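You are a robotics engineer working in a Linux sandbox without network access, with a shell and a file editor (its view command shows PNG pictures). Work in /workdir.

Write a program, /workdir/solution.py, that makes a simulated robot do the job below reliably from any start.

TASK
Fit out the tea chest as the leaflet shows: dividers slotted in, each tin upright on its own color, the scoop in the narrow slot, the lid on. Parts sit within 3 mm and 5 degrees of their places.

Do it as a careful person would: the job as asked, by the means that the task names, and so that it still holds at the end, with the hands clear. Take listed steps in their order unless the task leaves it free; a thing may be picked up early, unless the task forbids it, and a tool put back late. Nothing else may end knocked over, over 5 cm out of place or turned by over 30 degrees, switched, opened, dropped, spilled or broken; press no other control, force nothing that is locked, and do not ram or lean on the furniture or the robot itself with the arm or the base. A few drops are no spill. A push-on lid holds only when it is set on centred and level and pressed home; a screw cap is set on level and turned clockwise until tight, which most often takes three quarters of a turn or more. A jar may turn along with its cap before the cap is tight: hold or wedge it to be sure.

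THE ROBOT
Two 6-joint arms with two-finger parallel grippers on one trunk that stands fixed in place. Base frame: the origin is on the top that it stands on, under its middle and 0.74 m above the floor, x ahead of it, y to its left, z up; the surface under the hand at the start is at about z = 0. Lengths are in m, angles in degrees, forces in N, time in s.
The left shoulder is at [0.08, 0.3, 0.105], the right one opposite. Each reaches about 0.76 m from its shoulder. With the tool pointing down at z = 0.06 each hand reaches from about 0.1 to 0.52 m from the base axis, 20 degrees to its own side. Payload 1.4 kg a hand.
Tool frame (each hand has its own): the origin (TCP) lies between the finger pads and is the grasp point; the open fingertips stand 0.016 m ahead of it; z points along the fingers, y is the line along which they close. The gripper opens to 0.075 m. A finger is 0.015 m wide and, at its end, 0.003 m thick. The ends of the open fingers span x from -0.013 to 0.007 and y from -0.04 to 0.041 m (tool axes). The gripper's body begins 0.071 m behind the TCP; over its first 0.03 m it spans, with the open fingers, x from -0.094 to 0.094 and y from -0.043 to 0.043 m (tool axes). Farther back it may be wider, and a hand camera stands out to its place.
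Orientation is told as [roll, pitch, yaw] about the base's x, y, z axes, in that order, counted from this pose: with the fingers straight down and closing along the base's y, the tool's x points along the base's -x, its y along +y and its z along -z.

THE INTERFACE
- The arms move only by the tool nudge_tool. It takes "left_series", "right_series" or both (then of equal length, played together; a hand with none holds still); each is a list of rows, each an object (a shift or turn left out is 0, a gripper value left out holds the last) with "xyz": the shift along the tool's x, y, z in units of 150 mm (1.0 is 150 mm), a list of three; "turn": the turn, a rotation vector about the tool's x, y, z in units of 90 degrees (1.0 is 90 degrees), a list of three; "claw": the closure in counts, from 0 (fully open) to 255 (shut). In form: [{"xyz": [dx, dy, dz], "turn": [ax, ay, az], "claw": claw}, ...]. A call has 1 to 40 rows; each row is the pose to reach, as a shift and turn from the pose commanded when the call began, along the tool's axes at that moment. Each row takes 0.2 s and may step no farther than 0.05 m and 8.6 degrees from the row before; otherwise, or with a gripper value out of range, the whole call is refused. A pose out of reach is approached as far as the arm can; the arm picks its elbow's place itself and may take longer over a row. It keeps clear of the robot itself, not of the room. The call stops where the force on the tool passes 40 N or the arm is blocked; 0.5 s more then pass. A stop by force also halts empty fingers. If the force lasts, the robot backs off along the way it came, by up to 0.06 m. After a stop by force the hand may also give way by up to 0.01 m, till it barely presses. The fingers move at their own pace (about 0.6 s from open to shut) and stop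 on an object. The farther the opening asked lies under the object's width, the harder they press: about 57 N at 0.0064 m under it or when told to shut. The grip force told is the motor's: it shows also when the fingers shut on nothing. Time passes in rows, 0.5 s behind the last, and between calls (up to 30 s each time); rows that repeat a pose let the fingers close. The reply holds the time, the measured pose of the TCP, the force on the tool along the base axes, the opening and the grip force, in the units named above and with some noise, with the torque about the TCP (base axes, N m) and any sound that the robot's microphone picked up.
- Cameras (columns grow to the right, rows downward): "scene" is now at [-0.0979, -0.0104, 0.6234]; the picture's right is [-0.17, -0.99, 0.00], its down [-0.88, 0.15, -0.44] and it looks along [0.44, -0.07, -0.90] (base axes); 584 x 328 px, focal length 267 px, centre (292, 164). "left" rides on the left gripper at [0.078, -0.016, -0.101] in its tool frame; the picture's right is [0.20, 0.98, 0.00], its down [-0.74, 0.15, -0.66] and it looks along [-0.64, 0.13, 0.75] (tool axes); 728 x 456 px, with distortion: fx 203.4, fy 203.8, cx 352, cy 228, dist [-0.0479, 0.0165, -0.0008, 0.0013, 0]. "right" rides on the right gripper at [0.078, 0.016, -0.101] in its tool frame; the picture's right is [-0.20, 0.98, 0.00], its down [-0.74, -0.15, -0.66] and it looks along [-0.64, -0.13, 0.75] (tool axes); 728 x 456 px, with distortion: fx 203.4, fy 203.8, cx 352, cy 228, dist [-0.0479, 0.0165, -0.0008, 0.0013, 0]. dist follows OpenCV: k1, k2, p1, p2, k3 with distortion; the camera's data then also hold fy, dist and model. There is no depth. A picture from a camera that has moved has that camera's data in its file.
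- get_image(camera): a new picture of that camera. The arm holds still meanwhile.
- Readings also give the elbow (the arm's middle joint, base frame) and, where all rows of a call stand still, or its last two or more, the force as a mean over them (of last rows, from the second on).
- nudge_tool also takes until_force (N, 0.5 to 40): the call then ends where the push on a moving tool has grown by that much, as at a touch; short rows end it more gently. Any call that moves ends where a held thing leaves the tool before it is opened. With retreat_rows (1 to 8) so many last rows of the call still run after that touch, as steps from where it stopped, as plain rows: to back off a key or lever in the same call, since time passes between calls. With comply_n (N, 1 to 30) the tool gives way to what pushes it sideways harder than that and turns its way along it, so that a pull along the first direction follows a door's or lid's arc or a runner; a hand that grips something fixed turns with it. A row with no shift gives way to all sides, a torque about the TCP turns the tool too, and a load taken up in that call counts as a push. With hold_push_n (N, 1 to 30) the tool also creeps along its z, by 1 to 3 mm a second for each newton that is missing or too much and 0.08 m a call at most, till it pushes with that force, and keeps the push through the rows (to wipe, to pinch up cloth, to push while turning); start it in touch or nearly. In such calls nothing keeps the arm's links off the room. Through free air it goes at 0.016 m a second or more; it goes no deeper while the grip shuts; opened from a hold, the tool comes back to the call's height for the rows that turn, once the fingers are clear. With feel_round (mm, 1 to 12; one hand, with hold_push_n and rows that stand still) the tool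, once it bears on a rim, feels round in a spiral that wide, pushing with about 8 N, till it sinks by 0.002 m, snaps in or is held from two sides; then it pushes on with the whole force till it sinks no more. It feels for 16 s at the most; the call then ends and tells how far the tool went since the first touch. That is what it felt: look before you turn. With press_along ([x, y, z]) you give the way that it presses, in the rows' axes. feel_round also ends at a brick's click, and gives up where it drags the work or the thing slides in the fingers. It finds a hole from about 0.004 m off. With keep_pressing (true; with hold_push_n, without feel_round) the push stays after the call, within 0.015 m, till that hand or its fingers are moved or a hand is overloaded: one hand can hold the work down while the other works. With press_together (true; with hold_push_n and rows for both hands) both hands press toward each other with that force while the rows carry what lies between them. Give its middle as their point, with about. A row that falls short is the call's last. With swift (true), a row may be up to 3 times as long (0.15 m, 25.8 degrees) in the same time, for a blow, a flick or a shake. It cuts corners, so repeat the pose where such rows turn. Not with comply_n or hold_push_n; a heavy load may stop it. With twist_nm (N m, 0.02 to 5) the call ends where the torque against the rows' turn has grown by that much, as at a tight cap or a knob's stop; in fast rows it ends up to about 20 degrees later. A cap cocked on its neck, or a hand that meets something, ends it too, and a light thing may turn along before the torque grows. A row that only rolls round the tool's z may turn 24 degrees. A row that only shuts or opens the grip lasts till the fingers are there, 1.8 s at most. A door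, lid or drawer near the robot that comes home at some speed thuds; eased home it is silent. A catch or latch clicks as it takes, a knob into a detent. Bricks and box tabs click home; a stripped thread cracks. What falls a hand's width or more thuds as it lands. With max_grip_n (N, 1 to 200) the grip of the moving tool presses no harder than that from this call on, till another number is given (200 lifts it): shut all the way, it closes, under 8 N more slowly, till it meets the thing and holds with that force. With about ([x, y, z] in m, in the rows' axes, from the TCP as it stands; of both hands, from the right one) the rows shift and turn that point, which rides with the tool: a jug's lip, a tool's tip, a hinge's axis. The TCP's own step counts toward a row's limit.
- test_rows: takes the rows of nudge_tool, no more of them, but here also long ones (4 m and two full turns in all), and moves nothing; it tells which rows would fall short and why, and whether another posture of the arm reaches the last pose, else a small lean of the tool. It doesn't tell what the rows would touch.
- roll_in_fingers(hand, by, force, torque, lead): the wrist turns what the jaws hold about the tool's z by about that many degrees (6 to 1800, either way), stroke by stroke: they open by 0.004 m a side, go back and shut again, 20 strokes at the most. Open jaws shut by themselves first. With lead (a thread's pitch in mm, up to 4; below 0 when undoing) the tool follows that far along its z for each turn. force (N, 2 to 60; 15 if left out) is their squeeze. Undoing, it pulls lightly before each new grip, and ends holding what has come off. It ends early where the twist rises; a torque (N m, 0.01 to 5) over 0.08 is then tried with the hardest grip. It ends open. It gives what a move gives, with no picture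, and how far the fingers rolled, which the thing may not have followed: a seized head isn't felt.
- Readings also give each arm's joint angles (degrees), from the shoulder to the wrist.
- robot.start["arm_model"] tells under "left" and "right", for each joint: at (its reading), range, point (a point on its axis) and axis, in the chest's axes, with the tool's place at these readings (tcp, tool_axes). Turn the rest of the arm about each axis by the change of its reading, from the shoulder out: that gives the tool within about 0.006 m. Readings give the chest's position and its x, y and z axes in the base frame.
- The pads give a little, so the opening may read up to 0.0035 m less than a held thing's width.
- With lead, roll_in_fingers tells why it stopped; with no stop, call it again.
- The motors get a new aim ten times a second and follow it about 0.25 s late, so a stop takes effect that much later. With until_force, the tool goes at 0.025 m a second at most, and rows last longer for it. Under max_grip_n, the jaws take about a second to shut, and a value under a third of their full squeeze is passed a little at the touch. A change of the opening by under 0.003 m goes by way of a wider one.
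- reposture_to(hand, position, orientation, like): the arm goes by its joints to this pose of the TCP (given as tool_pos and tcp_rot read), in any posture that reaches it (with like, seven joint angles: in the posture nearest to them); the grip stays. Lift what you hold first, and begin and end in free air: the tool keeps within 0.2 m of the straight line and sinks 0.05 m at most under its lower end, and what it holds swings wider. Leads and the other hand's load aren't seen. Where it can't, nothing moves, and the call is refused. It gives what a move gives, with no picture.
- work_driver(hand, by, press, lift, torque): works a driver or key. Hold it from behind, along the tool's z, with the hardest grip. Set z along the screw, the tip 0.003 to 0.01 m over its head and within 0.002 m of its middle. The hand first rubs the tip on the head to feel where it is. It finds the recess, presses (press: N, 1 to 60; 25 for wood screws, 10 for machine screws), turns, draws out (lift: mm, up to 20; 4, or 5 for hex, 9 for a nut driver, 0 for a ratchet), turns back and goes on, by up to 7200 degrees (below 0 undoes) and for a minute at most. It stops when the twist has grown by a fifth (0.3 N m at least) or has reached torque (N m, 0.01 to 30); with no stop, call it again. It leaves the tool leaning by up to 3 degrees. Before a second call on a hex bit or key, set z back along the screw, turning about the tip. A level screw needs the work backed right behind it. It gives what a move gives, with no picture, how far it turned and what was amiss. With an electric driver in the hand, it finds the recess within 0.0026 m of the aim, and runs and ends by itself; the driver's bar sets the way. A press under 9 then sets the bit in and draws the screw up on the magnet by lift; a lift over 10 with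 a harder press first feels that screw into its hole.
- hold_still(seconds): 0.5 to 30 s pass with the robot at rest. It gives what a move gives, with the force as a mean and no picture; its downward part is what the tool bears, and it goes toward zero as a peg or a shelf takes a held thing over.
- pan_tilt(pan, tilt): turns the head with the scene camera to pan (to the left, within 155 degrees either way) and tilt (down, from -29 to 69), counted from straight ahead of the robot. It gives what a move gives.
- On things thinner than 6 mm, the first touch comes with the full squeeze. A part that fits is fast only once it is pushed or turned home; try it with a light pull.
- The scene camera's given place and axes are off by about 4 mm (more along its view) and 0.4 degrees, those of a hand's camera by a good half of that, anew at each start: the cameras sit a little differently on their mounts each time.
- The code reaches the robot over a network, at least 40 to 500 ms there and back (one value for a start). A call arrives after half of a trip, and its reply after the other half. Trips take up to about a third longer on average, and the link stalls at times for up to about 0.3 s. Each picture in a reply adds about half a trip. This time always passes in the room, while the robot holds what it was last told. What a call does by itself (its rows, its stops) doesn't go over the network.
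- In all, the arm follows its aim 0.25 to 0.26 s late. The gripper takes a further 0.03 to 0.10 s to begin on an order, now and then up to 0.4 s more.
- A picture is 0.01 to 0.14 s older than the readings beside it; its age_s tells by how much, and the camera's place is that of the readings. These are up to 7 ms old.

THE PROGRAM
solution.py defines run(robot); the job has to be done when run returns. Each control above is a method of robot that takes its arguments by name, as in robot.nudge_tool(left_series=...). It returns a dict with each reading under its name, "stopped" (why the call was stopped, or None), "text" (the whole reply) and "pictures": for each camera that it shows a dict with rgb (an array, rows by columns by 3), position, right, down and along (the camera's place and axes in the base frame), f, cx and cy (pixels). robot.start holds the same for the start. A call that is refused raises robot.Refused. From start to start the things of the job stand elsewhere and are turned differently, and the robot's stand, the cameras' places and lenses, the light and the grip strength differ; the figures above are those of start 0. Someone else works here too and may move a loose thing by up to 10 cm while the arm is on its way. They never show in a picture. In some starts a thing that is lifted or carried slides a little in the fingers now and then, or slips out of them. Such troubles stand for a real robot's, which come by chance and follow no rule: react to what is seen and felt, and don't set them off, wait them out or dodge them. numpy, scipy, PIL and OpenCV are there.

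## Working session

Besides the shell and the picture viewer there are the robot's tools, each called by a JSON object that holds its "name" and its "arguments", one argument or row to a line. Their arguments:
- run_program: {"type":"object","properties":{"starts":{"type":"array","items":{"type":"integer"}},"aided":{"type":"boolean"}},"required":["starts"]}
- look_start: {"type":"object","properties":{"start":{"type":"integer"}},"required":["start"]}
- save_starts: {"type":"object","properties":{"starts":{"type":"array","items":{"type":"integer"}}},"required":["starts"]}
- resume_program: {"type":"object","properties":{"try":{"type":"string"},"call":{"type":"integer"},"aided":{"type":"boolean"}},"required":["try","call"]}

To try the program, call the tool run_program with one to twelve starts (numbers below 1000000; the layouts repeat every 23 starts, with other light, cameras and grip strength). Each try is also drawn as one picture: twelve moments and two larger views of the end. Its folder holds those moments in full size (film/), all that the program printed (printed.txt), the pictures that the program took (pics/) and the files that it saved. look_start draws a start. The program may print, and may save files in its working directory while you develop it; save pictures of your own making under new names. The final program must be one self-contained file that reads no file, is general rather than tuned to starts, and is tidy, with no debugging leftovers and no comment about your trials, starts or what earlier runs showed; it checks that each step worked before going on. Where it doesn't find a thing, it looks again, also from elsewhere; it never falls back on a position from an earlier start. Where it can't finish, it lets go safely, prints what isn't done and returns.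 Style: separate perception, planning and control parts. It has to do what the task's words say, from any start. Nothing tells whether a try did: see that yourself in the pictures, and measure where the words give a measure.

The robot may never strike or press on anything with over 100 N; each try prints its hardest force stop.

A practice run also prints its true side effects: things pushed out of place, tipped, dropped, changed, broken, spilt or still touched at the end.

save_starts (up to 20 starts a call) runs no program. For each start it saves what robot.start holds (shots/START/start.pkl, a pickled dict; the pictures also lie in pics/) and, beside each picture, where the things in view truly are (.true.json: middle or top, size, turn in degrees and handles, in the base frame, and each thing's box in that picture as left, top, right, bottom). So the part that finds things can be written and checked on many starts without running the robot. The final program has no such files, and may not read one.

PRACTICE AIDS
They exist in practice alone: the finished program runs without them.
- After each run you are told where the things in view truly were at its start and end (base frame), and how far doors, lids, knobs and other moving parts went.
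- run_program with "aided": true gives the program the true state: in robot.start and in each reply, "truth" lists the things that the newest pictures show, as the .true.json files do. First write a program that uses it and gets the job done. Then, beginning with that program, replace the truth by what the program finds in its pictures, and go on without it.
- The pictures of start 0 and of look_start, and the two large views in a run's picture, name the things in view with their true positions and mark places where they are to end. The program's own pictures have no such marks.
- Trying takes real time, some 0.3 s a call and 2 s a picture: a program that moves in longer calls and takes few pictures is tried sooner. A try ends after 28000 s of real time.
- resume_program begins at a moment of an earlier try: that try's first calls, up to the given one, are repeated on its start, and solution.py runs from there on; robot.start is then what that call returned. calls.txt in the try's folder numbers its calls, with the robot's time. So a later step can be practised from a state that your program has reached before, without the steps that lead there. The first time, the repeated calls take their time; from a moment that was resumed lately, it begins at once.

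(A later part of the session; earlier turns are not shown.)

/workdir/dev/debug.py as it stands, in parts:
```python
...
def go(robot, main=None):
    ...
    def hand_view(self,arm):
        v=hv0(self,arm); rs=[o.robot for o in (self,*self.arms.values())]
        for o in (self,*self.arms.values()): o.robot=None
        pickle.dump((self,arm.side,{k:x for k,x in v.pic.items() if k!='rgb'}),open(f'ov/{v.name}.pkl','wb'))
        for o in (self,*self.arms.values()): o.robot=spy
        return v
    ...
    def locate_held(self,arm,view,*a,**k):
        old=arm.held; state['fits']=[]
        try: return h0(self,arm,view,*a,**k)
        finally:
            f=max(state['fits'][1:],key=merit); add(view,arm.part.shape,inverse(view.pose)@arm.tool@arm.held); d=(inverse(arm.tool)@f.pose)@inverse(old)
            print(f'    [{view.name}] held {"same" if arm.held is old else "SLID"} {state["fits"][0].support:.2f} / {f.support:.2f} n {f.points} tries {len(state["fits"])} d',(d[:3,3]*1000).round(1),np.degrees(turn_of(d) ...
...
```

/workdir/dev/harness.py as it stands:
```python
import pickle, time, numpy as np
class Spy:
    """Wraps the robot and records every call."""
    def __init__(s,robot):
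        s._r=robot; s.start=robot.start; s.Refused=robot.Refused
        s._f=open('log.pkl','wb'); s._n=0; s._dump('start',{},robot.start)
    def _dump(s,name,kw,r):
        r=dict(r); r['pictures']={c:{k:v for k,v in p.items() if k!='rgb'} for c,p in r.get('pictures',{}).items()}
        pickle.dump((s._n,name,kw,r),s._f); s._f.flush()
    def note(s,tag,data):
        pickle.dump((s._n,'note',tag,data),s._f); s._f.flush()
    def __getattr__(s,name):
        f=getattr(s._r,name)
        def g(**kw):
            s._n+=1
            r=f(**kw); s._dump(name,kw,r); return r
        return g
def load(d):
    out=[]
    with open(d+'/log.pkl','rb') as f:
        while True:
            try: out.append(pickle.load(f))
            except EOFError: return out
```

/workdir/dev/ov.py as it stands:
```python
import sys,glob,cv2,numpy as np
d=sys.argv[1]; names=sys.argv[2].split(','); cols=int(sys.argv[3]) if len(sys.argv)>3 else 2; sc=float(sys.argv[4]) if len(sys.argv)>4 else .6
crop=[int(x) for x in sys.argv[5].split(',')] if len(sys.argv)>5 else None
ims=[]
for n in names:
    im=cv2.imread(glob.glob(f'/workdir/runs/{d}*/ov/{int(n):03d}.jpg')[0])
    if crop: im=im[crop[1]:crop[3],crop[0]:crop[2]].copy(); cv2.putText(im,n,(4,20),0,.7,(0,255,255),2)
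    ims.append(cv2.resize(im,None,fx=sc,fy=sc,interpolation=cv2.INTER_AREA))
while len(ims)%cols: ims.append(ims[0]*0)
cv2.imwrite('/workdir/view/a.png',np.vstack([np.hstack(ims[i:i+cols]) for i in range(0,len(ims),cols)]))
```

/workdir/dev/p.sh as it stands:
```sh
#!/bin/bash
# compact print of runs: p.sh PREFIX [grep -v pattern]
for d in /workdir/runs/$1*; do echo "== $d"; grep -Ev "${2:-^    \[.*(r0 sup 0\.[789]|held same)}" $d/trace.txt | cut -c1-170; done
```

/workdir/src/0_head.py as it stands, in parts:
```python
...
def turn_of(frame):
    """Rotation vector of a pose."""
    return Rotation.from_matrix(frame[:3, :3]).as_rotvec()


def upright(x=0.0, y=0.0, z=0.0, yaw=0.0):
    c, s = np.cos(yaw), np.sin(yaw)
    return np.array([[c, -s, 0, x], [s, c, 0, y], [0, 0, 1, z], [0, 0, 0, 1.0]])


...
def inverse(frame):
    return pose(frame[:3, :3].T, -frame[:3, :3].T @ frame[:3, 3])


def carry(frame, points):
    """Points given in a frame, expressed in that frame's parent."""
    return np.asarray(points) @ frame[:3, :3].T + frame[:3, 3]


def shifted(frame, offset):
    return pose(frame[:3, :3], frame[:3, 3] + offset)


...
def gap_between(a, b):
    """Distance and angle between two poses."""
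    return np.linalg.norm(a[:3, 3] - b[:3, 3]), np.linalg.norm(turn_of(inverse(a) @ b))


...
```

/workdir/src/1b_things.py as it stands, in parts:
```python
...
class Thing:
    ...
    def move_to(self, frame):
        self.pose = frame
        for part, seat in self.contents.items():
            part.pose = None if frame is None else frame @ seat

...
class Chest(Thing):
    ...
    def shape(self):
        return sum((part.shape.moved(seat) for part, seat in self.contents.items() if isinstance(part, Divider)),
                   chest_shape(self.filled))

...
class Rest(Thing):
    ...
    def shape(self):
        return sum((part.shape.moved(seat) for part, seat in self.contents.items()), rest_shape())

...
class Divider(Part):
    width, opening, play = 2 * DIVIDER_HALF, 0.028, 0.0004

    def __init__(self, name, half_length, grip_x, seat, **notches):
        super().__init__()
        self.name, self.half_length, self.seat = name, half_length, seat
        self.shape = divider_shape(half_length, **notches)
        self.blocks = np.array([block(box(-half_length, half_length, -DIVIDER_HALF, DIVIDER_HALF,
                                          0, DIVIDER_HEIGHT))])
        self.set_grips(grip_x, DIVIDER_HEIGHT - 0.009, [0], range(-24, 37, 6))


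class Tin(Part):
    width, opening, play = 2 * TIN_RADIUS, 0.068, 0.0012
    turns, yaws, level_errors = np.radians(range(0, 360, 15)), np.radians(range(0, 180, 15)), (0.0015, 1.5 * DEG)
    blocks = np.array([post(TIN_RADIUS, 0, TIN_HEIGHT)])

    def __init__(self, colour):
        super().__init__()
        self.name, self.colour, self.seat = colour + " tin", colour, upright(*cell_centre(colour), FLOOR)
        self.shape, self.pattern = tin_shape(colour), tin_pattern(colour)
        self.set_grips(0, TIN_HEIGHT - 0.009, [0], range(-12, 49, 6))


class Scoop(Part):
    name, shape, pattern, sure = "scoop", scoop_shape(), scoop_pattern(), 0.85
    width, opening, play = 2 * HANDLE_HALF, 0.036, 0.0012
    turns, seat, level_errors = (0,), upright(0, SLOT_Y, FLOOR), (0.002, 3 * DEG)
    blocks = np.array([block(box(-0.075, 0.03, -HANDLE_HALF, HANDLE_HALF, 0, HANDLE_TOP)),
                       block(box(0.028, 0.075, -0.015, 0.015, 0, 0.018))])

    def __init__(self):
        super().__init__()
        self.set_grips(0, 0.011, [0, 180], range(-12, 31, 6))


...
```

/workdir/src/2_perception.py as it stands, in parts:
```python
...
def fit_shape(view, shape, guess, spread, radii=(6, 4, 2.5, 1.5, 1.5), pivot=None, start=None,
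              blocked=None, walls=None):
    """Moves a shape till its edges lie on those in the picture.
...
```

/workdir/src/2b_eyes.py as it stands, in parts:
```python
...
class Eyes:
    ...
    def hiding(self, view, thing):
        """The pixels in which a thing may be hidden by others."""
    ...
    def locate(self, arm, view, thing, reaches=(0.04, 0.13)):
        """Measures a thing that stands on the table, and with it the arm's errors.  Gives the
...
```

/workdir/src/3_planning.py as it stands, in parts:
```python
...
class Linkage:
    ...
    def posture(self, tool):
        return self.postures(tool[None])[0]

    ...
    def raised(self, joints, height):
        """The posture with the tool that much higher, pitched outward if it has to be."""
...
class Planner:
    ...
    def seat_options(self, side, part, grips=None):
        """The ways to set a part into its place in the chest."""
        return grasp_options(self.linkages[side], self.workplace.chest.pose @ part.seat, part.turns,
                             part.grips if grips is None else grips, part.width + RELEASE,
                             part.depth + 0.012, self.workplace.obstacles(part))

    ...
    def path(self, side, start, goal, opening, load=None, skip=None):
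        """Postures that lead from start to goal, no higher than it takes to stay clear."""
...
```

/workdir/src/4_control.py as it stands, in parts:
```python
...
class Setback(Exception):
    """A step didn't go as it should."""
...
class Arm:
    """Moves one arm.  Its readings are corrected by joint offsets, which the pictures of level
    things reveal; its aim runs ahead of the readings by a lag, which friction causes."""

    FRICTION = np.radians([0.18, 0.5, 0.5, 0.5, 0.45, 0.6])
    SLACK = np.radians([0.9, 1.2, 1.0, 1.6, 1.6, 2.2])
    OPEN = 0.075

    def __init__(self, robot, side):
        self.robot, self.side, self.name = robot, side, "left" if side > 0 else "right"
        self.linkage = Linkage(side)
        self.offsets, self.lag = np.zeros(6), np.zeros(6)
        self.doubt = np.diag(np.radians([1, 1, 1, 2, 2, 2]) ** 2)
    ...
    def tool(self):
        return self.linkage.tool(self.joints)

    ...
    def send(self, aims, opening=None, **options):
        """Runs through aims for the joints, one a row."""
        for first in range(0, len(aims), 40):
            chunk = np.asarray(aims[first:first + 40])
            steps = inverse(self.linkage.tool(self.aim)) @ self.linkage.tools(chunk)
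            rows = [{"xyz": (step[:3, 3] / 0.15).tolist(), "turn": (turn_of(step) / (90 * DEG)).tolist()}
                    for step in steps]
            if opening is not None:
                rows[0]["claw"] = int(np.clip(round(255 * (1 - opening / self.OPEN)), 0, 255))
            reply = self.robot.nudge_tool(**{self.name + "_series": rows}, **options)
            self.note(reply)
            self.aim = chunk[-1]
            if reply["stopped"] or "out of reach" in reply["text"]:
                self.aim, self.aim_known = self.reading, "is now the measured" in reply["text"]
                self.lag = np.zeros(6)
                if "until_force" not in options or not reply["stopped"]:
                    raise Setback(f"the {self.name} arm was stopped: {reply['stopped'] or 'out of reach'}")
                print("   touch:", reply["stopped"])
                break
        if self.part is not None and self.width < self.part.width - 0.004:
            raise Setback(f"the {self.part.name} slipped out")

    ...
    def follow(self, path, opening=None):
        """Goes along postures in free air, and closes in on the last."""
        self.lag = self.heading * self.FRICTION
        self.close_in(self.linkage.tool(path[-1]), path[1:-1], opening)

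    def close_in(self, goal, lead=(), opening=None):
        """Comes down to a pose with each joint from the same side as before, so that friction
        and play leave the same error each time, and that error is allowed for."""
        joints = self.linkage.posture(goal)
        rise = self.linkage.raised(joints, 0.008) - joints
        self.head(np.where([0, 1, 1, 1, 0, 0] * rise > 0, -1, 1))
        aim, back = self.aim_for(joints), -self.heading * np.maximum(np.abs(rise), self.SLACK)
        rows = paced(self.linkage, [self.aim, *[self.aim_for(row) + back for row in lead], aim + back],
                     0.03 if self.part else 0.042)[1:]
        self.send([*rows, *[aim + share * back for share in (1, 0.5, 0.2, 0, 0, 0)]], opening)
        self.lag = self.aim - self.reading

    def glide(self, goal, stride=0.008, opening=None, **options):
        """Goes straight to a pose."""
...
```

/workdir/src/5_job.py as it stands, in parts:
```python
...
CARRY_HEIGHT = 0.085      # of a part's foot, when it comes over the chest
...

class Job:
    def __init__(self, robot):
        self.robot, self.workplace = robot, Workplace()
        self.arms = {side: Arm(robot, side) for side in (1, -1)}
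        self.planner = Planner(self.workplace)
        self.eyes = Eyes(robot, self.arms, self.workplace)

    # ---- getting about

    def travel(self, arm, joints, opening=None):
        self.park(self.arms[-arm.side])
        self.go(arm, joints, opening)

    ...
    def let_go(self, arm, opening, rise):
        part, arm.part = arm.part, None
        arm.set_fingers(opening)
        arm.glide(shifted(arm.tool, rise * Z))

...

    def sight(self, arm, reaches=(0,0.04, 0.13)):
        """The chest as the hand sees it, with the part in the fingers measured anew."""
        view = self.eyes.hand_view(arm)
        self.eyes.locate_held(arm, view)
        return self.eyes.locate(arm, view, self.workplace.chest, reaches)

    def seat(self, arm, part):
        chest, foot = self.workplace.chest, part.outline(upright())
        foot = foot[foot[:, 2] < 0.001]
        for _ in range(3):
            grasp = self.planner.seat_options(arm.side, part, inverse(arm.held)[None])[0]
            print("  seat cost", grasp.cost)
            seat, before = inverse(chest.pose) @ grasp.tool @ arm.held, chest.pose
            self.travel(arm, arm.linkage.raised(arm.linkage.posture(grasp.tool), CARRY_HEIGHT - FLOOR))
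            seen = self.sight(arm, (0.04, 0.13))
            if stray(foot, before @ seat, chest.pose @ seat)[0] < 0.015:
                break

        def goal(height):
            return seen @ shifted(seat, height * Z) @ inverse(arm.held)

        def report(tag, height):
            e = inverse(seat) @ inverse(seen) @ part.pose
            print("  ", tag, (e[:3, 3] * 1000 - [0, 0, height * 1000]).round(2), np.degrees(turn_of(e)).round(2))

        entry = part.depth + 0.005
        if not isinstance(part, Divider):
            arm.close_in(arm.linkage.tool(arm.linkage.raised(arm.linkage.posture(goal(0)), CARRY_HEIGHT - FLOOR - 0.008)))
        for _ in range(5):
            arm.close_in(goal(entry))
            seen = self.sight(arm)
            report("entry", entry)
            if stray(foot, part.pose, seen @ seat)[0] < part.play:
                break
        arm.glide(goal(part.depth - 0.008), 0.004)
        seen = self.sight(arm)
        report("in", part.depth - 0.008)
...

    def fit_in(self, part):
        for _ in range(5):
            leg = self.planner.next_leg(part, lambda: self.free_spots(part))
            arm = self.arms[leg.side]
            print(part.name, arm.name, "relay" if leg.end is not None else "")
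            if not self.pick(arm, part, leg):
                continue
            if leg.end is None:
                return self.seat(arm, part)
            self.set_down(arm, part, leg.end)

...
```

{"name": "run_program", "arguments": {
  "starts": [5]
}}

```text
start 5: the program ran to its end; ended at 308 s after 103 calls; force stops 0; side effects: none; picture: runs/017_start5/film.png
truly, at the start (base frame, m): tea chest middle [0.275, 0.008, 0.023], turned 172.0 degrees; long divider middle [0.246, -0.233, 0.027], turned -98.0 degrees; short divider middle [0.21, -0.228, 0.027], turned -98.0 degrees; short divider middle [0.175, -0.223, 0.027], turned -98.0 degrees; red tea tin middle [0.404, 0.284, 0.03], turned 77.0 degrees; green tea tin middle [0.496, 0.354, 0.03], turned 1.0 degrees; blue tea tin middle [0.437, -0.026, 0.03], turned 153.0 degrees; yellow tea tin middle [0.527, 0.282, 0.03], turned -6.0 degrees; purple tea tin middle [0.356, 0.181, 0.03], turned -25.0 degrees; black tea tin middle [0.158, 0.183, 0.03], turned 100.0 degrees; tea scoop middle [0.25, 0.207, 0.009], turned -71.0 degrees; tea chest lid middle [0.406, -0.251, 0.032], turned -89.0 degrees; divider rest middle [0.21, -0.228, 0.01], turned -98.0 degrees; large tier middle [0.42, 0.52, 0.017], turned -90.0 degrees; small tier middle [0.255, 0.51, 0.017], turned -90.0 degrees; candelabra arm middle [0.349, -0.616, 0.051], turned 0.0 degrees
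truly, at the end (base frame, m): tea chest middle [0.275, 0.008, 0.023], turned 172.0 degrees; long divider middle [0.246, -0.233, 0.027], turned -98.0 degrees; short divider middle [0.21, -0.228, 0.027], turned -98.0 degrees; short divider middle [0.175, -0.223, 0.027], turned -98.0 degrees; red tea tin middle [0.404, 0.284, 0.03], turned 77.0 degrees; green tea tin middle [0.496, 0.354, 0.03], turned 1.0 degrees; blue tea tin middle [0.437, -0.026, 0.03], turned 153.0 degrees; yellow tea tin middle [0.527, 0.282, 0.03], turned -6.0 degrees; purple tea tin middle [0.356, 0.181, 0.03], turned -25.0 degrees; black tea tin middle [0.158, 0.183, 0.03], turned 100.0 degrees; tea scoop middle [0.25, 0.207, 0.009], turned -71.0 degrees; tea chest lid middle [0.406, -0.251, 0.032], turned -89.0 degrees; divider rest middle [0.21, -0.228, 0.01], turned -98.0 degrees; large tier middle [0.42, 0.52, 0.017], turned -90.0 degrees; small tier middle [0.255, 0.51, 0.017], turned -90.0 degrees; leaflet middle [0.619, 0.02, 0.133], turned -90.0 degrees
```

```bash
cd /workdir && cat runs/017*/trace.txt
```

```text
A mean [ 0.87 -0.06  0.64  0.16  0.16 -0.05  0.27  0.47  0.48] sd [0.48 0.57 0.35 0.09 0.13 0.2  0.15 0.09 0.15] dsd [0.51 0.55 0.36]
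B mean [ 0.91  0.43  0.62  0.03  0.23 -0.15  0.37  0.31  0.37] sd [0.73 0.4  0.47 0.05 0.2  0.32 0.19 0.09 0.22] dsd [0.57 0.45 0.53]
C mean [ 0.89  0.15  0.43  0.06  0.22 -0.19  0.4   0.33  0.54] sd [0.65 0.54 0.51 0.09 0.16 0.29 0.16 0.13 0.21] dsd [0.65 0.55 0.44]
D mean [ 0.07 -0.43 -0.65  0.06 -0.05 -0.07  0.08 -0.03 -0.02] sd [0.69 0.4  0.53 0.08 0.1  0.2  0.12 0.08 0.09] dsd [0.52 0.42 0.56]
E mean [ 0.79 -0.04  0.34  0.1   0.32 -0.35  0.53  0.32  0.45] sd [0.6  0.31 0.86 0.07 0.16 0.38 0.29 0.1  0.08] dsd [0.66 0.38 0.96]
[[ 0.69  0.64  0.14 -0.03  0.3  -0.37  0.52  0.22  0.27]
 [ 1.14  0.4   0.73  0.05  0.31 -0.23  0.49  0.29  0.15]
 [ 1.95  1.06  1.04 -0.05  0.08  0.2   0.31  0.4   0.55]
 [ 1.45  0.44  0.14  0.05  0.12 -0.09  0.44  0.31  0.25]
 [ 1.6   0.15  0.76  0.01 -0.08  0.35  0.08  0.24  0.61]
 [ 1.    0.45 -0.19 -0.02  0.22 -0.32  0.55  0.22  0.38]
 [ 0.54  0.26  1.27  0.1   0.47 -0.36  0.47  0.39  0.3 ]
 [ 0.56  0.86  0.88  0.05  0.04  0.15  0.    0.47  0.25]
 [-0.71 -0.39  0.47  0.12  0.56 -0.71  0.52  0.34  0.82]
 [ 0.85  0.41  0.96  0.02  0.25 -0.1   0.3   0.21  0.12]]
A mean [-1.04  0.32  0.75  0.08  0.18 -0.02 -0.22  0.34  0.44] sd [0.57 0.47 0.36 0.12 0.2  0.14 0.1  0.11 0.12] dsd [0.42 0.49 0.43]
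B mean [-1.15  0.49  0.94  0.08  0.19  0.01 -0.27  0.4   0.47] sd [0.36 0.52 0.73 0.12 0.12 0.18 0.17 0.07 0.16] dsd [0.4  0.54 0.85]
C mean [-0.9   0.46  0.68  0.08  0.08  0.05 -0.26  0.39  0.46] sd [0.39 0.28 0.51 0.1  0.18 0.15 0.13 0.11 0.17] dsd [0.38 0.31 0.59]
D mean [-0.11 -0.45 -0.12  0.08 -0.08  0.03 -0.06 -0.06 -0.01] sd [0.41 0.54 0.35 0.13 0.08 0.1  0.07 0.06 0.13] dsd [0.4  0.36 0.38]
E mean [-1.3   0.31  1.16  0.13  0.23  0.03 -0.33  0.4   0.48] sd [0.64 0.75 0.82 0.18 0.15 0.21 0.13 0.12 0.16] dsd [0.7  0.61 0.87]
[[-1.42  0.5   0.29  0.11 -0.02  0.02 -0.35  0.44  0.51]
 [-1.21  0.81  2.53  0.03  0.24  0.33 -0.63  0.41  0.33]
 [-0.79  0.88  1.08  0.01  0.04  0.18 -0.37  0.42  0.41]
 [-1.31  1.01  0.76 -0.12  0.13  0.01 -0.31  0.32  0.48]
 [-0.83 -0.6   1.23  0.25  0.31  0.   -0.19  0.29  0.65]
 [-1.05  0.64  0.6   0.11  0.28 -0.13 -0.1   0.5   0.51]
 [-1.46  1.12  1.2  -0.08  0.27 -0.   -0.33  0.31  0.12]
 [-1.74  0.27 -0.2   0.14  0.22 -0.29 -0.08  0.42  0.54]
 [-0.51  0.    1.32  0.17  0.16  0.15 -0.27  0.4   0.67]
 [-1.14  0.31  0.57  0.2   0.3  -0.16 -0.09  0.5   0.5 ]]
real time 117
```

```bash
cd /workdir && python - <<'E'
p='src/4_control.py'; s=open(p).read()
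s=s.replace("FRICTION = np.radians([0.18, 0.5, 0.5, 0.5, 0.45, 0.6])","FRICTION = np.radians([0.1, 0.25, 0.2, 0.33, 0.42, 0.46])")
s=s.replace('''        self.close_in(self.linkage.tool(path[-1]), path[1:-1], opening)
''','''        self.close_in(self.linkage.tool(path[-1]), path[1:-1], opening, 0.75)
''').replace("def close_in(self, goal, lead=(), opening=None):","def close_in(self, goal, lead=(), opening=None, learning=0.4):")
s=s.replace("        self.lag = self.aim - self.reading\n","        self.lag = self.lag + learning * (self.aim - self.reading - self.lag)\n")
s=s.replace('''                print("   touch:", reply["stopped"])''','''                print("   touch:", reply["stopped"])  #DBG''')
open(p,'w').write(s)
p='src/1b_things.py'; s=open(p).read()
s=s.replace("width, opening, play = 2 * DIVIDER_HALF, 0.028, 0.0004","width, opening, play, aimed = 2 * DIVIDER_HALF, 0.028, (0.0011, 0.0007), (0.0007, 0.0015)")
s=s.replace("width, opening, play = 2 * TIN_RADIUS, 0.068, 0.0012","width, opening, play, aimed = 2 * TIN_RADIUS, 0.068, (0.0015, 0.0015), (0.0013, 0.0013)")
s=s.replace("width, opening, play = 2 * HANDLE_HALF, 0.036, 0.0012","width, opening, play, aimed = 2 * HANDLE_HALF, 0.036, (0.002, 0.002), (0.0013, 0.0015)")
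open(p,'w').write(s)
p='src/5_job.py'; s=open(p).read()
a=s.index('    def sight(self'); b=s.index('    def fit_in(self')
s=s[:a]+'''    def seat(self, arm, part):
        chest, fitting = self.workplace.chest, None
        for _ in range(3):
            grasp = self.planner.seat_options(arm.side, part, inverse(arm.held)[None])[0]
            print("  seat cost", round(grasp.cost, 2), np.degrees(arm.linkage.posture(grasp.tool)).round())  #DBG
            fitting = Fitting(arm, self.eyes, chest, inverse(chest.pose) @ grasp.tool @ arm.held)
            self.travel(arm, arm.linkage.raised(arm.linkage.posture(grasp.tool), CARRY_HEIGHT - FLOOR))
            fitting.look((0.04, 0.13))
            if gap_between(fitting.goal(0), grasp.tool)[0] < 0.02:
                break
        fitting.insert()
        chest.contents[part] = part.seat
        chest.move_to(chest.pose)
        self.let_go(arm, part.opening if isinstance(part, Divider) else part.width + RELEASE, 0.045)
        view = self.eyes.hand_view(arm)
        seen = self.eyes.locate(arm, view, chest, (0, 0.04))
        fit = fit_shape(view, part.shape, seen @ fitting.seat, [0.002, 0.002, 0.0005, DEG, DEG, 2 * DEG], (4, 2.5, 1.5, 1.5),
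                        walls=(seen, chest.shape.solids), blocked=self.eyes.hiding(view, part))
        e = inverse(seen @ fitting.seat) @ fit.pose
        view.items.append((part.shape, inverse(view.pose) @ fit.pose))  #DBG
        print("  PLACED", view.name, round(fit.support, 2), fit.points, (e[:3, 3] * 1000).round(2), np.degrees(turn_of(e)).round(2))  #DBG

'''+s[b:]
s=s.replace('''class Job:
''','''class Fitting:
    """Steers the part in a hand into its seat, by that hand's camera.  Heights count from the seat."""

    def __init__(self, arm, eyes, chest, seat):
        self.arm, self.eyes, self.chest, self.seat, self.part = arm, eyes, chest, seat, arm.part
        self.seen = chest.pose
        outline = self.part.outline(upright())
        self.foot = outline[outline[:, 2] < 0.001]

    def look(self, reaches=(0, 0.04)):
        view = self.eyes.hand_view(self.arm)
        self.eyes.locate_held(self.arm, view)
        self.seen = self.eyes.locate(self.arm, view, self.chest, reaches)

    def report(self, tag, height):  #DBG
        e = inverse(self.seen @ shifted(self.seat, height * Z)) @ self.arm.tool @ self.arm.held  #DBG
        print("  ", tag, (e[:3, 3] * 1000).round(2), np.degrees(turn_of(e)).round(2))  #DBG

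    def goal(self, height, offset=(0, 0)):
        return self.seen @ self.seat @ upright(*offset, height) @ inverse(self.arm.held)

    def errors(self):
        """How far the points of the part's foot are from their places, along the part's axes."""
        return carry(inverse(self.seen @ self.seat) @ self.arm.tool @ self.arm.held, self.foot) - self.foot

    def within(self, limits):
        return (np.abs(self.errors()[:, :2]) < limits).all()

    def line_up(self, height):
        for _ in range(5):
            self.arm.close_in(self.goal(height))
            self.look()
            self.report("line", height)  #DBG
            if self.within(self.part.play):
                break

    def sink(self, height, stride, **options):
        """Lowers the part and tells whether all of it has come down."""
        self.arm.glide(self.goal(height), stride, **options)
        self.look()
        self.report("sink %.0f" % (height * 1000), height)  #DBG
        return self.errors()[:, 2].max() < max(height, 0) + 0.003

    def insert(self):
        arm, depth = self.arm, self.part.depth
        arm.close_in(self.goal(depth + 0.022))
        self.look()
        for _ in range(6):
            self.line_up(depth + 0.006)
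            if self.sink(depth - 0.006, 0.002) and self.sink(0.003, 0.004, until_force=20):
                offset = np.zeros(2)
                for _ in range(3):
                    if self.within(self.part.aimed):
                        break
                    offset -= self.errors()[:, :2].mean(0)
                    arm.glide(self.goal(0.003, offset), 0.002)
                    self.look()
                    self.report("centre", 0.003)  #DBG
                arm.glide(self.goal(-0.002, offset), 0.002)
                self.look()  #DBG
                self.report("home", 0)  #DBG
                return
            arm.glide(shifted(arm.tool, (depth + 0.016 - self.errors()[:, 2].min()) * Z))
            self.look()
        raise Setback(f"the {self.part.name} doesn't go in")


class Job:
''')
open(p,'w').write(s)
p='dev/harness.py'; s=open(p).read()
s=s.replace("r=f(**kw); s._dump(name,kw,r); return r","""r=f(**kw); s._dump(name,kw,r)
            for l in r.get('text','').split('\\n'):
                if any(w in l.lower() for w in ('sound','heard','stopped','reach','left the')): print(f'  !! {s._n}',l[:200])
            return r""")
open(p,'w').write(s)
E
cat > solution.py <<'E'
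import sys; sys.path.insert(0,'/workdir/dev')
import debug
def run(robot): debug.go(robot)
E
```

```text
(no output)
```

{"name": "run_program", "arguments": {
  "starts": [5,0]
}}

```text
start 5: the program ran to its end; ended at 163 s after 99 calls; force stops 0; side effects: none; picture: runs/018_start5/film.png
truly, at the start (base frame, m): tea chest middle [0.275, 0.008, 0.023], turned 172.0 degrees; long divider middle [0.246, -0.233, 0.027], turned -98.0 degrees; short divider middle [0.21, -0.228, 0.027], turned -98.0 degrees; short divider middle [0.175, -0.223, 0.027], turned -98.0 degrees; red tea tin middle [0.404, 0.284, 0.03], turned 77.0 degrees; green tea tin middle [0.496, 0.354, 0.03], turned 1.0 degrees; blue tea tin middle [0.437, -0.026, 0.03], turned 153.0 degrees; yellow tea tin middle [0.527, 0.282, 0.03], turned -6.0 degrees; purple tea tin middle [0.356, 0.181, 0.03], turned -25.0 degrees; black tea tin middle [0.158, 0.183, 0.03], turned 100.0 degrees; tea scoop middle [0.25, 0.207, 0.009], turned -71.0 degrees; tea chest lid middle [0.406, -0.251, 0.032], turned -89.0 degrees; divider rest middle [0.21, -0.228, 0.01], turned -98.0 degrees; large tier middle [0.42, 0.52, 0.017], turned -90.0 degrees; small tier middle [0.255, 0.51, 0.017], turned -90.0 degrees; candelabra arm middle [0.349, -0.616, 0.051], turned 0.0 degrees
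truly, at the end (base frame, m): tea chest middle [0.275, 0.008, 0.023], turned 172.0 degrees; long divider middle [0.272, -0.014, 0.027], turned 172.0 degrees; short divider middle [0.3, -0.017, 0.027], turned -98.0 degrees; short divider middle [0.244, -0.01, 0.027], turned -98.0 degrees; red tea tin middle [0.404, 0.284, 0.03], turned 77.0 degrees; green tea tin middle [0.496, 0.354, 0.03], turned 1.0 degrees; blue tea tin middle [0.438, -0.021, 0.03], turned 153.0 degrees; yellow tea tin middle [0.527, 0.282, 0.03], turned -6.0 degrees; purple tea tin middle [0.356, 0.181, 0.03], turned -25.0 degrees; black tea tin middle [0.158, 0.183, 0.03], turned 100.0 degrees; tea scoop middle [0.25, 0.207, 0.009], turned -71.0 degrees; tea chest lid middle [0.406, -0.251, 0.032], turned -89.0 degrees; leaflet middle [0.619, 0.02, 0.133], turned -90.0 degrees; divider rest middle [0.216, -0.228, 0.01], turned -100.0 degrees

start 0: the program ran to its end; ended at 592 s after 286 calls; force stops 0; side effects: none; picture: runs/018_start0/film.png
truly, at the start (base frame, m): tea chest middle [0.235, -0.176, 0.023], turned 91.0 degrees; long divider middle [0.226, -0.417, 0.027], turned -87.0 degrees; short divider middle [0.19, -0.419, 0.027], turned -87.0 degrees; short divider middle [0.154, -0.421, 0.027], turned -87.0 degrees; red tea tin middle [0.317, -0.002, 0.03], turned -50.0 degrees; green tea tin middle [0.071, 0.092, 0.03], turned -37.0 degrees; blue tea tin middle [0.302, 0.17, 0.03], turned -17.0 degrees; yellow tea tin middle [0.427, 0.166, 0.03], turned 22.0 degrees; purple tea tin middle [0.067, -0.091, 0.03], turned 161.0 degrees; black tea tin middle [0.403, -0.082, 0.03], turned 121.0 degrees; tea scoop middle [0.215, 0.107, 0.009], turned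 108.0 degrees; tea chest lid middle [0.37, -0.385, 0.032], turned -90.0 degrees; large tier middle [0.37, 0.37, 0.017], turned -90.0 degrees; small tier middle [0.205, 0.36, 0.017], turned -90.0 degrees; leaflet middle [0.569, -0.13, 0.133], turned -90.0 degrees; medium tier middle [0.39, 0.535, 0.017], turned -90.0 degrees
truly, at the end (base frame, m): tea chest middle [0.235, -0.175, 0.023], turned 91.0 degrees; long divider middle [0.212, -0.175, 0.027], turned 91.0 degrees; short divider middle [0.213, -0.204, 0.027], turned 1.0 degrees; short divider middle [0.212, -0.146, 0.027], turned 1.0 degrees; red tea tin middle [0.184, -0.235, 0.038], turned -109.0 degrees; green tea tin middle [0.184, -0.176, 0.038], turned 88.0 degrees; blue tea tin middle [0.182, -0.119, 0.038], turned -34.0 degrees; yellow tea tin middle [0.239, -0.23, 0.038], turned -65.0 degrees; purple tea tin middle [0.238, -0.173, 0.038], turned 25.0 degrees; black tea tin middle [0.24, -0.118, 0.038], turned 32.0 degrees; tea scoop middle [0.294, -0.176, 0.017], turned 90.0 degrees; tea chest lid middle [0.37, -0.385, 0.032], turned -90.0 degrees
```

```bash
cd /workdir; dev/p.sh 018
```

```text
== /workdir/runs/018_start0
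{'chest': 1.24, 'lid': 1.13, 'divider rest': 1.08, 'blue tin': 0.96, 'green tin': 0.9, 'red tin': 0.99, 'black tin': 1.02, 'purple tin': 0.9, 'yellow tin': 1.02, 'scoop':
long divider right 
    [012] divider rest r0.04 sup 0.88 n 488 d [-6.8 -1.2  2.1] [-0.2  2.3  0.6]
  at grip [0.6 0.7]
  width 0.004
  held vs plan [-0.68 -0.3  -0.15] [-0.13  0.13 -0.02]
  seat cost 0.07 [ 45.  -7. 129.  57.  -0. -47.]
    [020] chest r0.04 sup 0.88 n 849 d [ 4.6  2.8 -1.4] [ 1.  -0.6 -1.4]
   line [-0.22  0.16 -0.39] [ 0.16 -0.07  0.05]
   sink 32 [-0.49  0.4   0.37] [-0.19  0.25 -0.08]
   sink 3 [-1.48 -0.15 -0.92] [-0.23  0.61 -0.17]
   centre [-1.17 -0.21  0.07] [-0.07  0.71 -0.17]
   centre [-0.78 -0.05  0.48] [-0.03  0.65 -0.29]
   centre [-1.11 -0.04  0.88] [-0.42  1.23 -0.25]
   home [-1.1  -0.02  0.82] [-0.47  1.17 -0.2 ]
  PLACED 039 0.79 152 [-0.85 -0.09  0.12] [-0.05  0.53 -0.32]
first short divider right 
    [041] divider rest r0.04 sup 0.91 n 318 d [ 5.4 -2.4 -0.1] [-1.1 -1.3 -0.3]
  at grip [0.4 0.2]
  width 0.004
  held vs plan [-0.14 -0.24 -0.69] [ 0.38 -0.62  0.05]
  seat cost 0.05 [ 22.  -1. 125.  57.  -1.  21.]
    [049] chest r0.04 sup 0.86 n 988 d [ 1.3  3.1 -0.8] [ 0.6 -0.5  0. ]
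   line [-0.96  0.02 -0.71] [-0.02  0.22  0.02]
   sink 32 [-0.08  0.28 -0.45] [-0.06  0.18 -0.03]
   sink 3 [ 0.31 -0.37 -0.87] [-0.04 -0.03 -0.17]
   home [ 0.3  -0.35  0.07] [-0.04  0.05 -0.19]
  PLACED 062 0.85 90 [ 0.26 -0.19  0.19] [-0.26 -0.09 -0.26]
second short divider right 
    [064] divider rest r0.04 sup 0.88 n 240 d [ 2.2 -1.6  0.6] [-1.  -1.  -0.3]
  at grip [0.6 0.6]
  width 0.004
  held vs plan [-0.43 -0.24 -0.9 ] [ 0.42 -0.54  0.01]
  seat cost 0.05 [ 33.   4. 120.  57.  -1.  33.]
    [072] chest r0.04 sup 0.85 n 1029 d [ 3.1  4.7 -0.8] [ 0.9 -0.6  0. ]
   line [-0.23 -0.51 -0.01] [0.12 0.04 0.04]
    [078] held SLID 0.84 / 1.00 n 80 tries 2 d [-0.2  0.  -0.9] [-0.   1.7  0. ]
   sink 32 [-0.55 -0.39  1.04] [ 0.11  1.76 -0.14]
   sink 3 [-0.05 -0.26 -0.8 ] [-0.11  0.2  -0.19]
   home [-0.03 -0.14  0.57] [ 0.08 -0.04 -0.18]
  PLACED 085 0.83 108 [-0.03  0.02  0.29] [-0.07 -0.09 -0.27]
blue tin left 
    [090] blue tin r0.04 sup 0.73 n 83 d [10.1 -5.  -1.4] [ 0.4 -0.4  0.1]
    [092] blue tin r0 sup 0.62 n 72 d [-0.1  0.8 -0. ] [ 0.4 -0.7  0. ]
    [092] blue tin r0.04 sup 0.62 n 72 d [-0.1  0.8 -0. ] [ 0.4 -0.7  0. ]
  at grip [0.8 0.2]
  width 0.0454
    [095] blue tin r0 sup 0.69 n 57 d [-0.8 -0.8  0.2] [-1.2 -0.7 -0.1]
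    [095] blue tin r0.04 sup 0.71 n 59 d [-0.5 -0.5  0.4] [-0.7 -1.  -0.1]
  held vs plan [-0.98  0.48 -0.55] [-0.66  1.07  0.16]
  seat cost 1.43 [-72.  37.  68.  63.  -5. -27.]
    [098] chest r0.04 sup 0.77 n 577 d [9.9 1.4 6.7] [ 0.9  0.  -0.4]
    [102] chest r0.04 sup 0.71 n 485 d [-0.  -0.9  1. ] [-0.2 -0.1  0.1]
   line [ 0.82 -0.25 -0.84] [-0.04 -0.3  -0.06]
    [104] chest r0.04 sup 0.71 n 460 d [-0.1 -0.  -0.4] [-0.   0.  -0.1]
   sink 32 [ 0.21 -1.22  0.52] [ 0.05 -0.19 -0.18]
    [106] chest r0.04 sup 0.70 n 413 d [-0.4  1.   0.1] [ 0.  -0.1 -0.1]
   sink 3 [-0.35 -1.87 -1.3 ] [ 0.13  0.02 -0.22]
    [108] held SLID 0.65 / 0.73 n 40 tries 13 d [-0.1 -0.   0.3] [ 0.   0.5 -0. ]
    [108] chest r0.04 sup 0.71 n 427 d [-0.7  2.4 -0.9] [ 0.  -0.1 -0.2]
   centre [-1.43  1.86  0.94] [ 0.44 -0.17  0.06]
    [110] chest r0.04 sup 0.71 n 413 d [-0.3  0.   1.1] [-0.   0.1  0. ]
   centre [ 2.4  -0.09 -0.88] [ 0.3  -0.16 -0.03]
    [112] chest r0.04 sup 0.71 n 424 d [ 0.6 -1.4 -1.2] [-0.  -0.1  0.1]
   centre [-0.56  1.91  1.72] [ 0.59  0.27 -0.37]
   home [0.18 1.   0.32] [ 0.17  0.02 -0.48]
  PLACED 117 0.68 60 [0.73 2.03 0.07] [ 1.43 -0.55 -0.07]
green tin right 
    [122] green tin r0.04 sup 0.67 n 72 d [-11.6  -3.5   4.3] [-1.   2.2  0.1]
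    [122] green tin r0.13 sup 0.67 n 72 d [-11.6  -3.5   4.3] [-1.   2.2  0.1]
    [124] green tin r0 sup 0.69 n 74 d [-0.2 -0.9  2. ] [-1.2  1.4  0.1]
    [124] green tin r0.04 sup 0.69 n 75 d [-0.1 -0.8  2.2] [-1.2  1.3 -0. ]
  at grip [1.3 0.2]
  width 0.0456
    [127] green tin r0.04 sup 0.73 n 59 d [ 2.3 -1.   1.2] [ 0.2 -1.5 -0.3]
  held vs plan [ 0.07 -0.91 -2.39] [-0.84  1.35  0.25]
  seat cost 2.13 [ 54. -17. 132.  63.  -1. -66.]
    [130] held SLID 0.59 / 0.69 n 56 tries 13 d [ 0.7 -0.   0.2] [ 0.  -1.4 -0. ]
    [130] chest r0.04 sup 0.86 n 989 d [1.8 1.2 0.1] [0.1 0.  0.3]
    [132] held SLID 0.60 / 0.69 n 56 tries 13 d [-0.8  0.   0.2] [-0.   2.2  0. ]
   line [ 0.81 -0.72 -0.42] [-0.1  -0.17  0.28]
   sink 32 [ 0.57 -0.01 -0.12] [-0.18 -0.34 -0.08]
   sink 3 [ 1.13  0.45 -0.77] [-0.13 -0.28 -0.26]
    [140] held SLID 0.46 / 0.54 n 33 tries 13 d [ 0.8  0.  -1.9] [ 0.   0.2 -0. ]
   home [2.29 1.2  0.29] [-0.01 -0.52 -0.29]
  PLACED 143 0.62 44 [1.11 0.01 0.04] [-0.48  0.97 -0.03]
red tin right 
    [145] red tin r0.04 sup 0.81 n 87 d [-1.9 -2.2 -3.2] [0.1 0.9 0.1]
  at grip [1.  0.1]
  width 0.0456
  held vs plan [ 0.65 -0.44  0.29] [-0.13  0.29  0.67]
  seat cost 0.71 [ 36. -19. 133.  65.  -0. -39.]
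    [153] chest r0.04 sup 0.75 n 465 d [-2.5  2.7  0.5] [0.6 0.5 0.3]
   line [-0.81  0.17  0.88] [-0.33 -0.1   0.06]
   sink 32 [-0.45 -0.82 -0.72] [ 0.16  0.42 -0.14]
    [161] chest r0.04 sup 0.71 n 245 d [ 0.5  0.1 -0.2] [-0.2 -0.2  0. ]
   sink 3 [-1.52  0.11 -0.8 ] [ 0.27  0.59 -0.18]
    [163] chest r0.04 sup 0.72 n 276 d [0.2 0.3 0.4] [ 0.2 -0.1 -0. ]
   centre [ 1.09  1.77 -2.3 ] [ 0.34  0.3  -0.13]
   centre [ 1.49 -1.41 -0.38] [ 0.34  0.13 -0.18]
    [167] chest r0.04 sup 0.71 n 246 d [-0.2  0.3 -0.1] [-0.  -0.1  0.1]
   centre [-0.5  -0.21 -0.27] [ 0.28 -0.15 -0.25]
    [169] chest r0.04 sup 0.72 n 260 d [ 0.5 -0.5 -0.1] [ 0. -0. -0.]
   home [-1.34  0.48 -1.16] [ 0.15 -0.35 -0.2 ]
  PLACED 172 0.7 62 [-2.88  0.71 -1.53] [0.38 1.53 0.04]
black tin right 
    [174] black tin r0.04 sup 0.82 n 90 d [-4.1  0.5 -1.8] [-0.3  0.3 -0.2]
  at grip [1.7 0.3]
  width 0.0454
  held vs plan [-1.05 -0.38 -0.24] [ 0.28 -0.48 -0.14]
  seat cost 1.12 [ 37.   1. 117.  60.   5.  68.]
    [182] chest r0.04 sup 0.82 n 495 d [ 0.1  0.  -0.3] [-0.1 -0.4  0.1]
   line [-0.96  0.04 -0.31] [0.15 0.26 0.44]
   sink 32 [ 0.43  0.25 -0.46] [0.14 0.29 0.03]
   sink 3 [-0.44 -1.02 -0.32] [ 0.06  0.06 -0.1 ]
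    [192] chest r0.04 sup 0.72 n 297 d [ 0.2 -0.6 -0. ] [-0.6  0.   0.1]
   home [-0.97 -0.19 -1.36] [ 0.23  0.52 -0.18]
  PLACED 195 0.81 69 [-0.83  1.16 -1.45] [1.64 0.34 0.  ]
purple tin right 
    [197] purple tin r0.04 sup 0.73 n 80 d [ 4.5 -2.2  1. ] [-0.8 -1.6  0.1]
    [199] purple tin r0.04 sup 0.71 n 77 d [ 1.  -0.2  0.8] [-0.  -1.2  0.1]
  at grip [0.3 0.2]
  width 0.0456
  held vs plan [-1.12 -1.19 -0.84] [-1.89 -0.06 -0.17]
  seat cost 1.66 [ 22.  -6. 124.  64.   0.  81.]
    [205] chest r0.04 sup 0.83 n 480 d [-2.3  2.5 -1.4] [ 0.4  0.6 -0.2]
    [207] held SLID 0.46 / 0.58 n 46 tries 13 d [ 1.   0.  -2.7] [ 0.   0.5 -0. ]
    [209] held SLID 0.41 / 0.51 n 39 tries 13 d [-0.   0.   0.9] [-0.  -5.7 -0. ]
   line [-1.26 -5.68 -0.65] [-5.63  0.28  0.15]
    [211] held SLID 0.50 / 0.59 n 47 tries 13 d [-1.7  0.   2.8] [ 0.   6.5 -0. ]
   line [-0.29  3.28 -2.3 ] [ 6.28  0.14 -0.41]
    [213] held SLID 0.39 / 0.55 n 42 tries 13 d [0.1 0.  1.3] [-0.  -3.4 -0. ]
   line [-0.97 -3.02 -1.83] [-3.33  0.32  0.34]
    [215] held SLID 0.49 / 0.59 n 47 tries 13 d [ 0.1  0.  -1.6] [ 0.   2.9 -0. ]
   line [-0.71  3.54  1.23] [ 3.07  0.1  -0.05]
    [217] held SLID 0.40 / 0.60 n 48 tries 13 d [ 1.8  0.  -4.1] [ 0.  -0.1 -0. ]
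   line [0.59 2.05 3.87] [ 0.23 -0.08  0.05]
   sink 32 [0.79 0.53 0.17] [-0.02 -0.08  0.03]
    [221] held SLID 0.45 / 0.55 n 36 tries 13 d [-1.7  0.   3.1] [ 0.  -6.5  0. ]
   sink 3 [-0.47 -8.68 -2.8 ] [-6.61  0.02  0.16]
   centre [-0.27 -2.12 -1.8 ] [-2.62  0.51 -0.4 ]
   centre [-0.74 -1.71 -1.28] [-2.93  0.5  -0.22]
    [227] held SLID 0.50 / 0.58 n 34 tries 13 d [ 0.2  0.  -1.7] [ 0.   5.3 -0. ]
   centre [-0.67  3.67 -0.19] [ 1.69  0.42 -0.09]
   home [-1.03  1.46  0.56] [-2.35  0.04  0.49]
  PLACED 232 0.0 0 [0. 0. 0.] [0. 0. 0.]
yellow tin left relay
    [236] yellow tin r0.04 sup 0.10 n 11 d [-32.7 -32.2  -1.4] [ 0.2 -0.4 -0. ]
    [236] yellow tin r0.13 sup 0.68 n 62 d [-15.8 -63.   -8.6] [ 0.5  1.4 -0.2]
yellow tin right 
    [240] yellow tin r0.04 sup 0.85 n 101 d [-1.3 -3.1  3.7] [0.3 0.  0.4]
  at grip [0.6 0.6]
  width 0.0454
  held vs plan [-0.75 -0.72 -0.73] [-0.61 -0.16 -0.2 ]
  seat cost 2.67 [ 33. -21. 135.  59.  29.  76.]
    [248] chest r0.04 sup 0.78 n 214 d [-0.8  0.3 -0.4] [0.7 0.4 0.7]
    [250] chest r0 sup 0.68 n 183 d [ 0.3  0.1 -0. ] [ 0.2 -0.1 -0.1]
    [250] chest r0.04 sup 0.68 n 183 d [ 0.3  0.1 -0. ] [ 0.2 -0.1 -0.1]
    [252] chest r0 sup 0.66 n 169 d [ 0.2 -0.2  0.1] [ 0.2 -0.  -0.1]
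    [252] chest r0.04 sup 0.66 n 169 d [ 0.2 -0.2  0.1] [ 0.2 -0.  -0.1]
   line [ 0.49 -0.47 -0.07] [-0.04  0.11  0.18]
    [254] chest r0 sup 0.67 n 155 d [ 0.3  0.4 -0.2] [0.1 0.1 0. ]
    [254] chest r0.04 sup 0.67 n 155 d [ 0.3  0.4 -0.2] [0.1 0.1 0. ]
   sink 32 [ 0.54  0.18 -0.58] [-0.31 -0.1   0.01]
    [256] chest r0.04 sup 0.70 n 165 d [-0.1  0.2 -0.1] [-0.1  0.3 -0.3]
   sink 3 [-0.61 -1.02 -1.4 ] [-0.45  0.12  0.33]
    [258] chest r0.04 sup 0.70 n 150 d [-0.6 -0.7 -0.4] [-0.1  0.1 -0.2]
   home [-0.22 -1.62 -0.3 ] [-0.43  0.03  0.36]
    [261] chest r0.04 sup 0.71 n 180 d [-0.3 -0.2  0.7] [ 0.1 -0.1  0.4]
  PLACED 261 1.0 14 [-2.05 -1.64 -0.24] [ 0.27 -0.15  0.  ]
scoop right 
    [263] scoop r0.04 sup 0.87 n 104 d [-3.1 -0.4  7. ] [-0.8  3.3 -4.9]
  at grip [1.3 0.8]
  width 0.013
  held vs plan [ 1.32 -1.17  1.52] [-0.07 -0.02  0.09]
  seat cost 3.08 [ 31.   6. 120.  51.  -5. -59.]
    [271] held SLID 0.73 / 0.82 n 40 tries 2 d [-0.3  0.   1.3] [-0.   0.6  0. ]
    [271] chest r0.04 sup 0.79 n 240 d [ 2.4 -0.9 -2.1] [ 0.1 -0.1  0.1]
    [275] held SLID 0.65 / 0.94 n 47 tries 13 d [ 0.2 -0.   1.4] [ 0.  -0.6 -0. ]
   line [ 0.2   0.53 -1.32] [-0.17  0.05  0.  ]
   sink 32 [ 0.25  0.52 -0.71] [-0.26 -0.23 -0.05]
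    [279] chest r0.04 sup 0.71 n 122 d [-0.3  0.8 -0.2] [ 0.2  0.1 -0. ]
   sink 3 [-0.36  0.17 -0.52] [ 0.04  0.19 -0.06]
    [281] chest r0 sup 0.69 n 116 d [ 0.5 -0.7 -0.8] [-0.4 -0.1 -0.1]
    [281] chest r0.04 sup 0.69 n 116 d [ 0.5 -0.7 -0.8] [-0.4 -0.1 -0.1]
   home [-1.1   1.09 -2.25] [ 0.38  0.51 -0.12]
  PLACED 284 0.7 57 [-1.82  1.36  0.24] [ 1.3   0.68 -0.4 ]
real time 737
== /workdir/runs/018_start5
{'chest': 1.08, 'lid': 1.06, 'divider rest': 0.93, 'blue tin': 0.98, 'green tin': 1.0, 'red tin': 0.99, 'black tin': 0.97, 'purple tin': 0.94, 'yellow tin': 0.96, 'scoop'
long divider right 
    [013] divider rest r0.04 sup 0.88 n 436 d [-9.3 -7.6  0.1] [0.4 1.5 5.4]
  at grip [0.6 0.2]
  width 0.0042
  held vs plan [ 0.37 -0.12 -0.63] [-0.36  0.08  0.04]
  seat cost 0.09 [48. 27. 90. 64.  0. 56.]
    [022] chest r0.04 sup 0.93 n 839 d [10.7  2.   1.2] [-1.1 -0.3  5.7]
   line [0.59 0.8  0.84] [-0.05  0.38  0.17]
   line [ 1.7  -0.63 -0.02] [ 0.21 -0.14  0.04]
   line [ 0.13 -0.09 -1.79] [ 0.09 -0.07  0.01]
   sink 32 [ 0.52 -0.1   0.42] [ 0.18 -0.08  0.03]
   sink 3 [ 0.52 -0.09 -0.32] [ 0.25 -0.13  0.03]
   home [ 0.57 -0.01  0.22] [ 0.1  -0.19 -0.04]
  PLACED 039 0.0 0 [0. 0. 0.] [0. 0. 0.]
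first short divider right 
    [041] divider rest r0.04 sup 0.74 n 300 d [-4.7  4.7  1.1] [ 0.8 -0.8 -0.4]
  at grip [1.1 0.5]
  width 0.0042
    [046] divider rest r0.04 sup 0.80 n 276 d [ 4.   0.2 -0. ] [-0.  -1.  -0.3]
  held vs plan [ 2.53 -0.12 -0.05] [-0.05  0.65  0.15]
  seat cost 0.04 [ 54.  30.  84.  61.  -4. -33.]
    [049] chest r0.04 sup 0.85 n 945 d [-4.  -7.2  1. ] [-0.6  0.4 -1.2]
   line [-0.93 -0.39  0.14] [ 0.15  0.06 -0.01]
   sink 32 [-1.15  0.2   1.31] [ 0.35  0.14 -0.02]
   sink 3 [-0.7   0.56  1.51] [ 0.38  0.14 -0.09]
   centre [-0.81  0.2   2.28] [-0.2   0.37 -0.31]
   centre [-0.89  0.17  0.75] [-0.21  0.44 -0.33]
   centre [-0.89  0.16  0.61] [-0.19  0.45 -0.35]
   home [-1.76  0.32 -0.46] [ 0.3   1.01 -0.38]
  PLACED 068 0.79 66 [0.02 0.31 0.17] [ 0.14 -0.09 -0.51]
second short divider right 
    [070] divider rest r0.04 sup 0.83 n 241 d [-0.8 -0.1 -0.5] [-0.9 -0.5 -0.4]
  at grip [1.5 0.4]
  width 0.0042
  held vs plan [-1.33 -0.25 -0.04] [-0.01  0.06  0.02]
  seat cost 0.02 [ 62.  30.  84.  65.  -0. -24.]
    [078] chest r0.04 sup 0.85 n 989 d [ 2.  -6.3  0.4] [-0.3 -0.4 -0.6]
   line [ 0.25  0.55 -1.61] [-0.11 -0.27  0.08]
   sink 32 [ 0.17 -0.08  2.67] [0.45 0.   0.23]
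   sink 3 [ 0.01  0.41 -0.13] [ 0.43 -0.1   0.11]
   home [ 0.01  0.44 -0.32] [ 0.41 -0.15  0.12]
  PLACED 091 0.81 116 [-0.91  0.15  0.33] [ 0.18  0.06 -0.19]
blue tin right 
    [093] blue tin r0.04 sup 0.65 n 73 d [2.1 0.3 0.1] [-1.7  2.3  0. ]
    [093] blue tin r0.13 sup 0.65 n 73 d [2.1 0.3 0.1] [-1.7  2.3  0. ]
    [095] blue tin r0 sup 0.63 n 72 d [-1.  -2.1 -0.1] [-1.9  2.  -0. ]
    [095] blue tin r0.04 sup 0.65 n 74 d [-0.9 -2.  -0. ] [-1.8  2.   0.2]
  at grip [0.7 0.4]
  width 0.0456
    [098] blue tin r0 sup 0.69 n 58 d [-2.2 -0.8  0. ] [-0.7  1.1 -0.4]
    [098] blue tin r0.04 sup 0.74 n 62 d [-2.2 -0.8  0.2] [-0.7  1.2 -0.1]
  held vs plan [-0.46 -0.03 -0.83] [ 0.62 -1.   -0.35]
  !! 99 stopped in row 6 (right hand): the held thing left the tool; the commanded pose is now the measured one
Traceback (most recent call last):
  File "/workdir/dev/debug.py", line 52, in go
    try: (main or lib.run)(spy)
         ~~~~~~~~~~~~~~~~~^^^^^
  File "/workdir/src/5_job.py", line 246, in run
    Job(robot).run()
    ~~~~~~~~~~~~~~^^
  File "/workdir/src/5_job.py", line 240, in run
    self.fit_in(part)
    ~~~~~~~~~~~^^^^^^
  File "/workdir/src/5_job.py", line 230, in fit_in
    if not self.pick(arm, part, leg):
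           ~~~~~~~~~^^^^^^^^^^^^^^^^
  File "/workdir/src/5_job.py", line 188, in pick
    arm.glide(shifted(arm.tool, 0.03 * Z))
    ~~~~~~~~~^^^^^^^^^^^^^^^^^^^^^^^^^^^^^
  File "/workdir/src/4_control.py", line 140, in glide
    self.send(aims + aims[-1:], opening, **options)
    ~~~~~~~~~^^^^^^^^^^^^^^^^^^^^^^^^^^^^^^^^^^^^^^
  File "/workdir/src/4_control.py", line 97, in send
    raise Setback(f"the {self.name} arm was stopped: {reply['stopped'] or 'out of reach'}")
lib.Setback: the right arm was stopped: stopped in row 6 (right hand): the held thing left the tool; the commanded pose is now the measured one
real time 195
```

```bash
cd /workdir && python dev/ov.py 018_start0 92,124,197,207,213,221 3 0.75 330,330,1130,912
```

```text
(no output)
```

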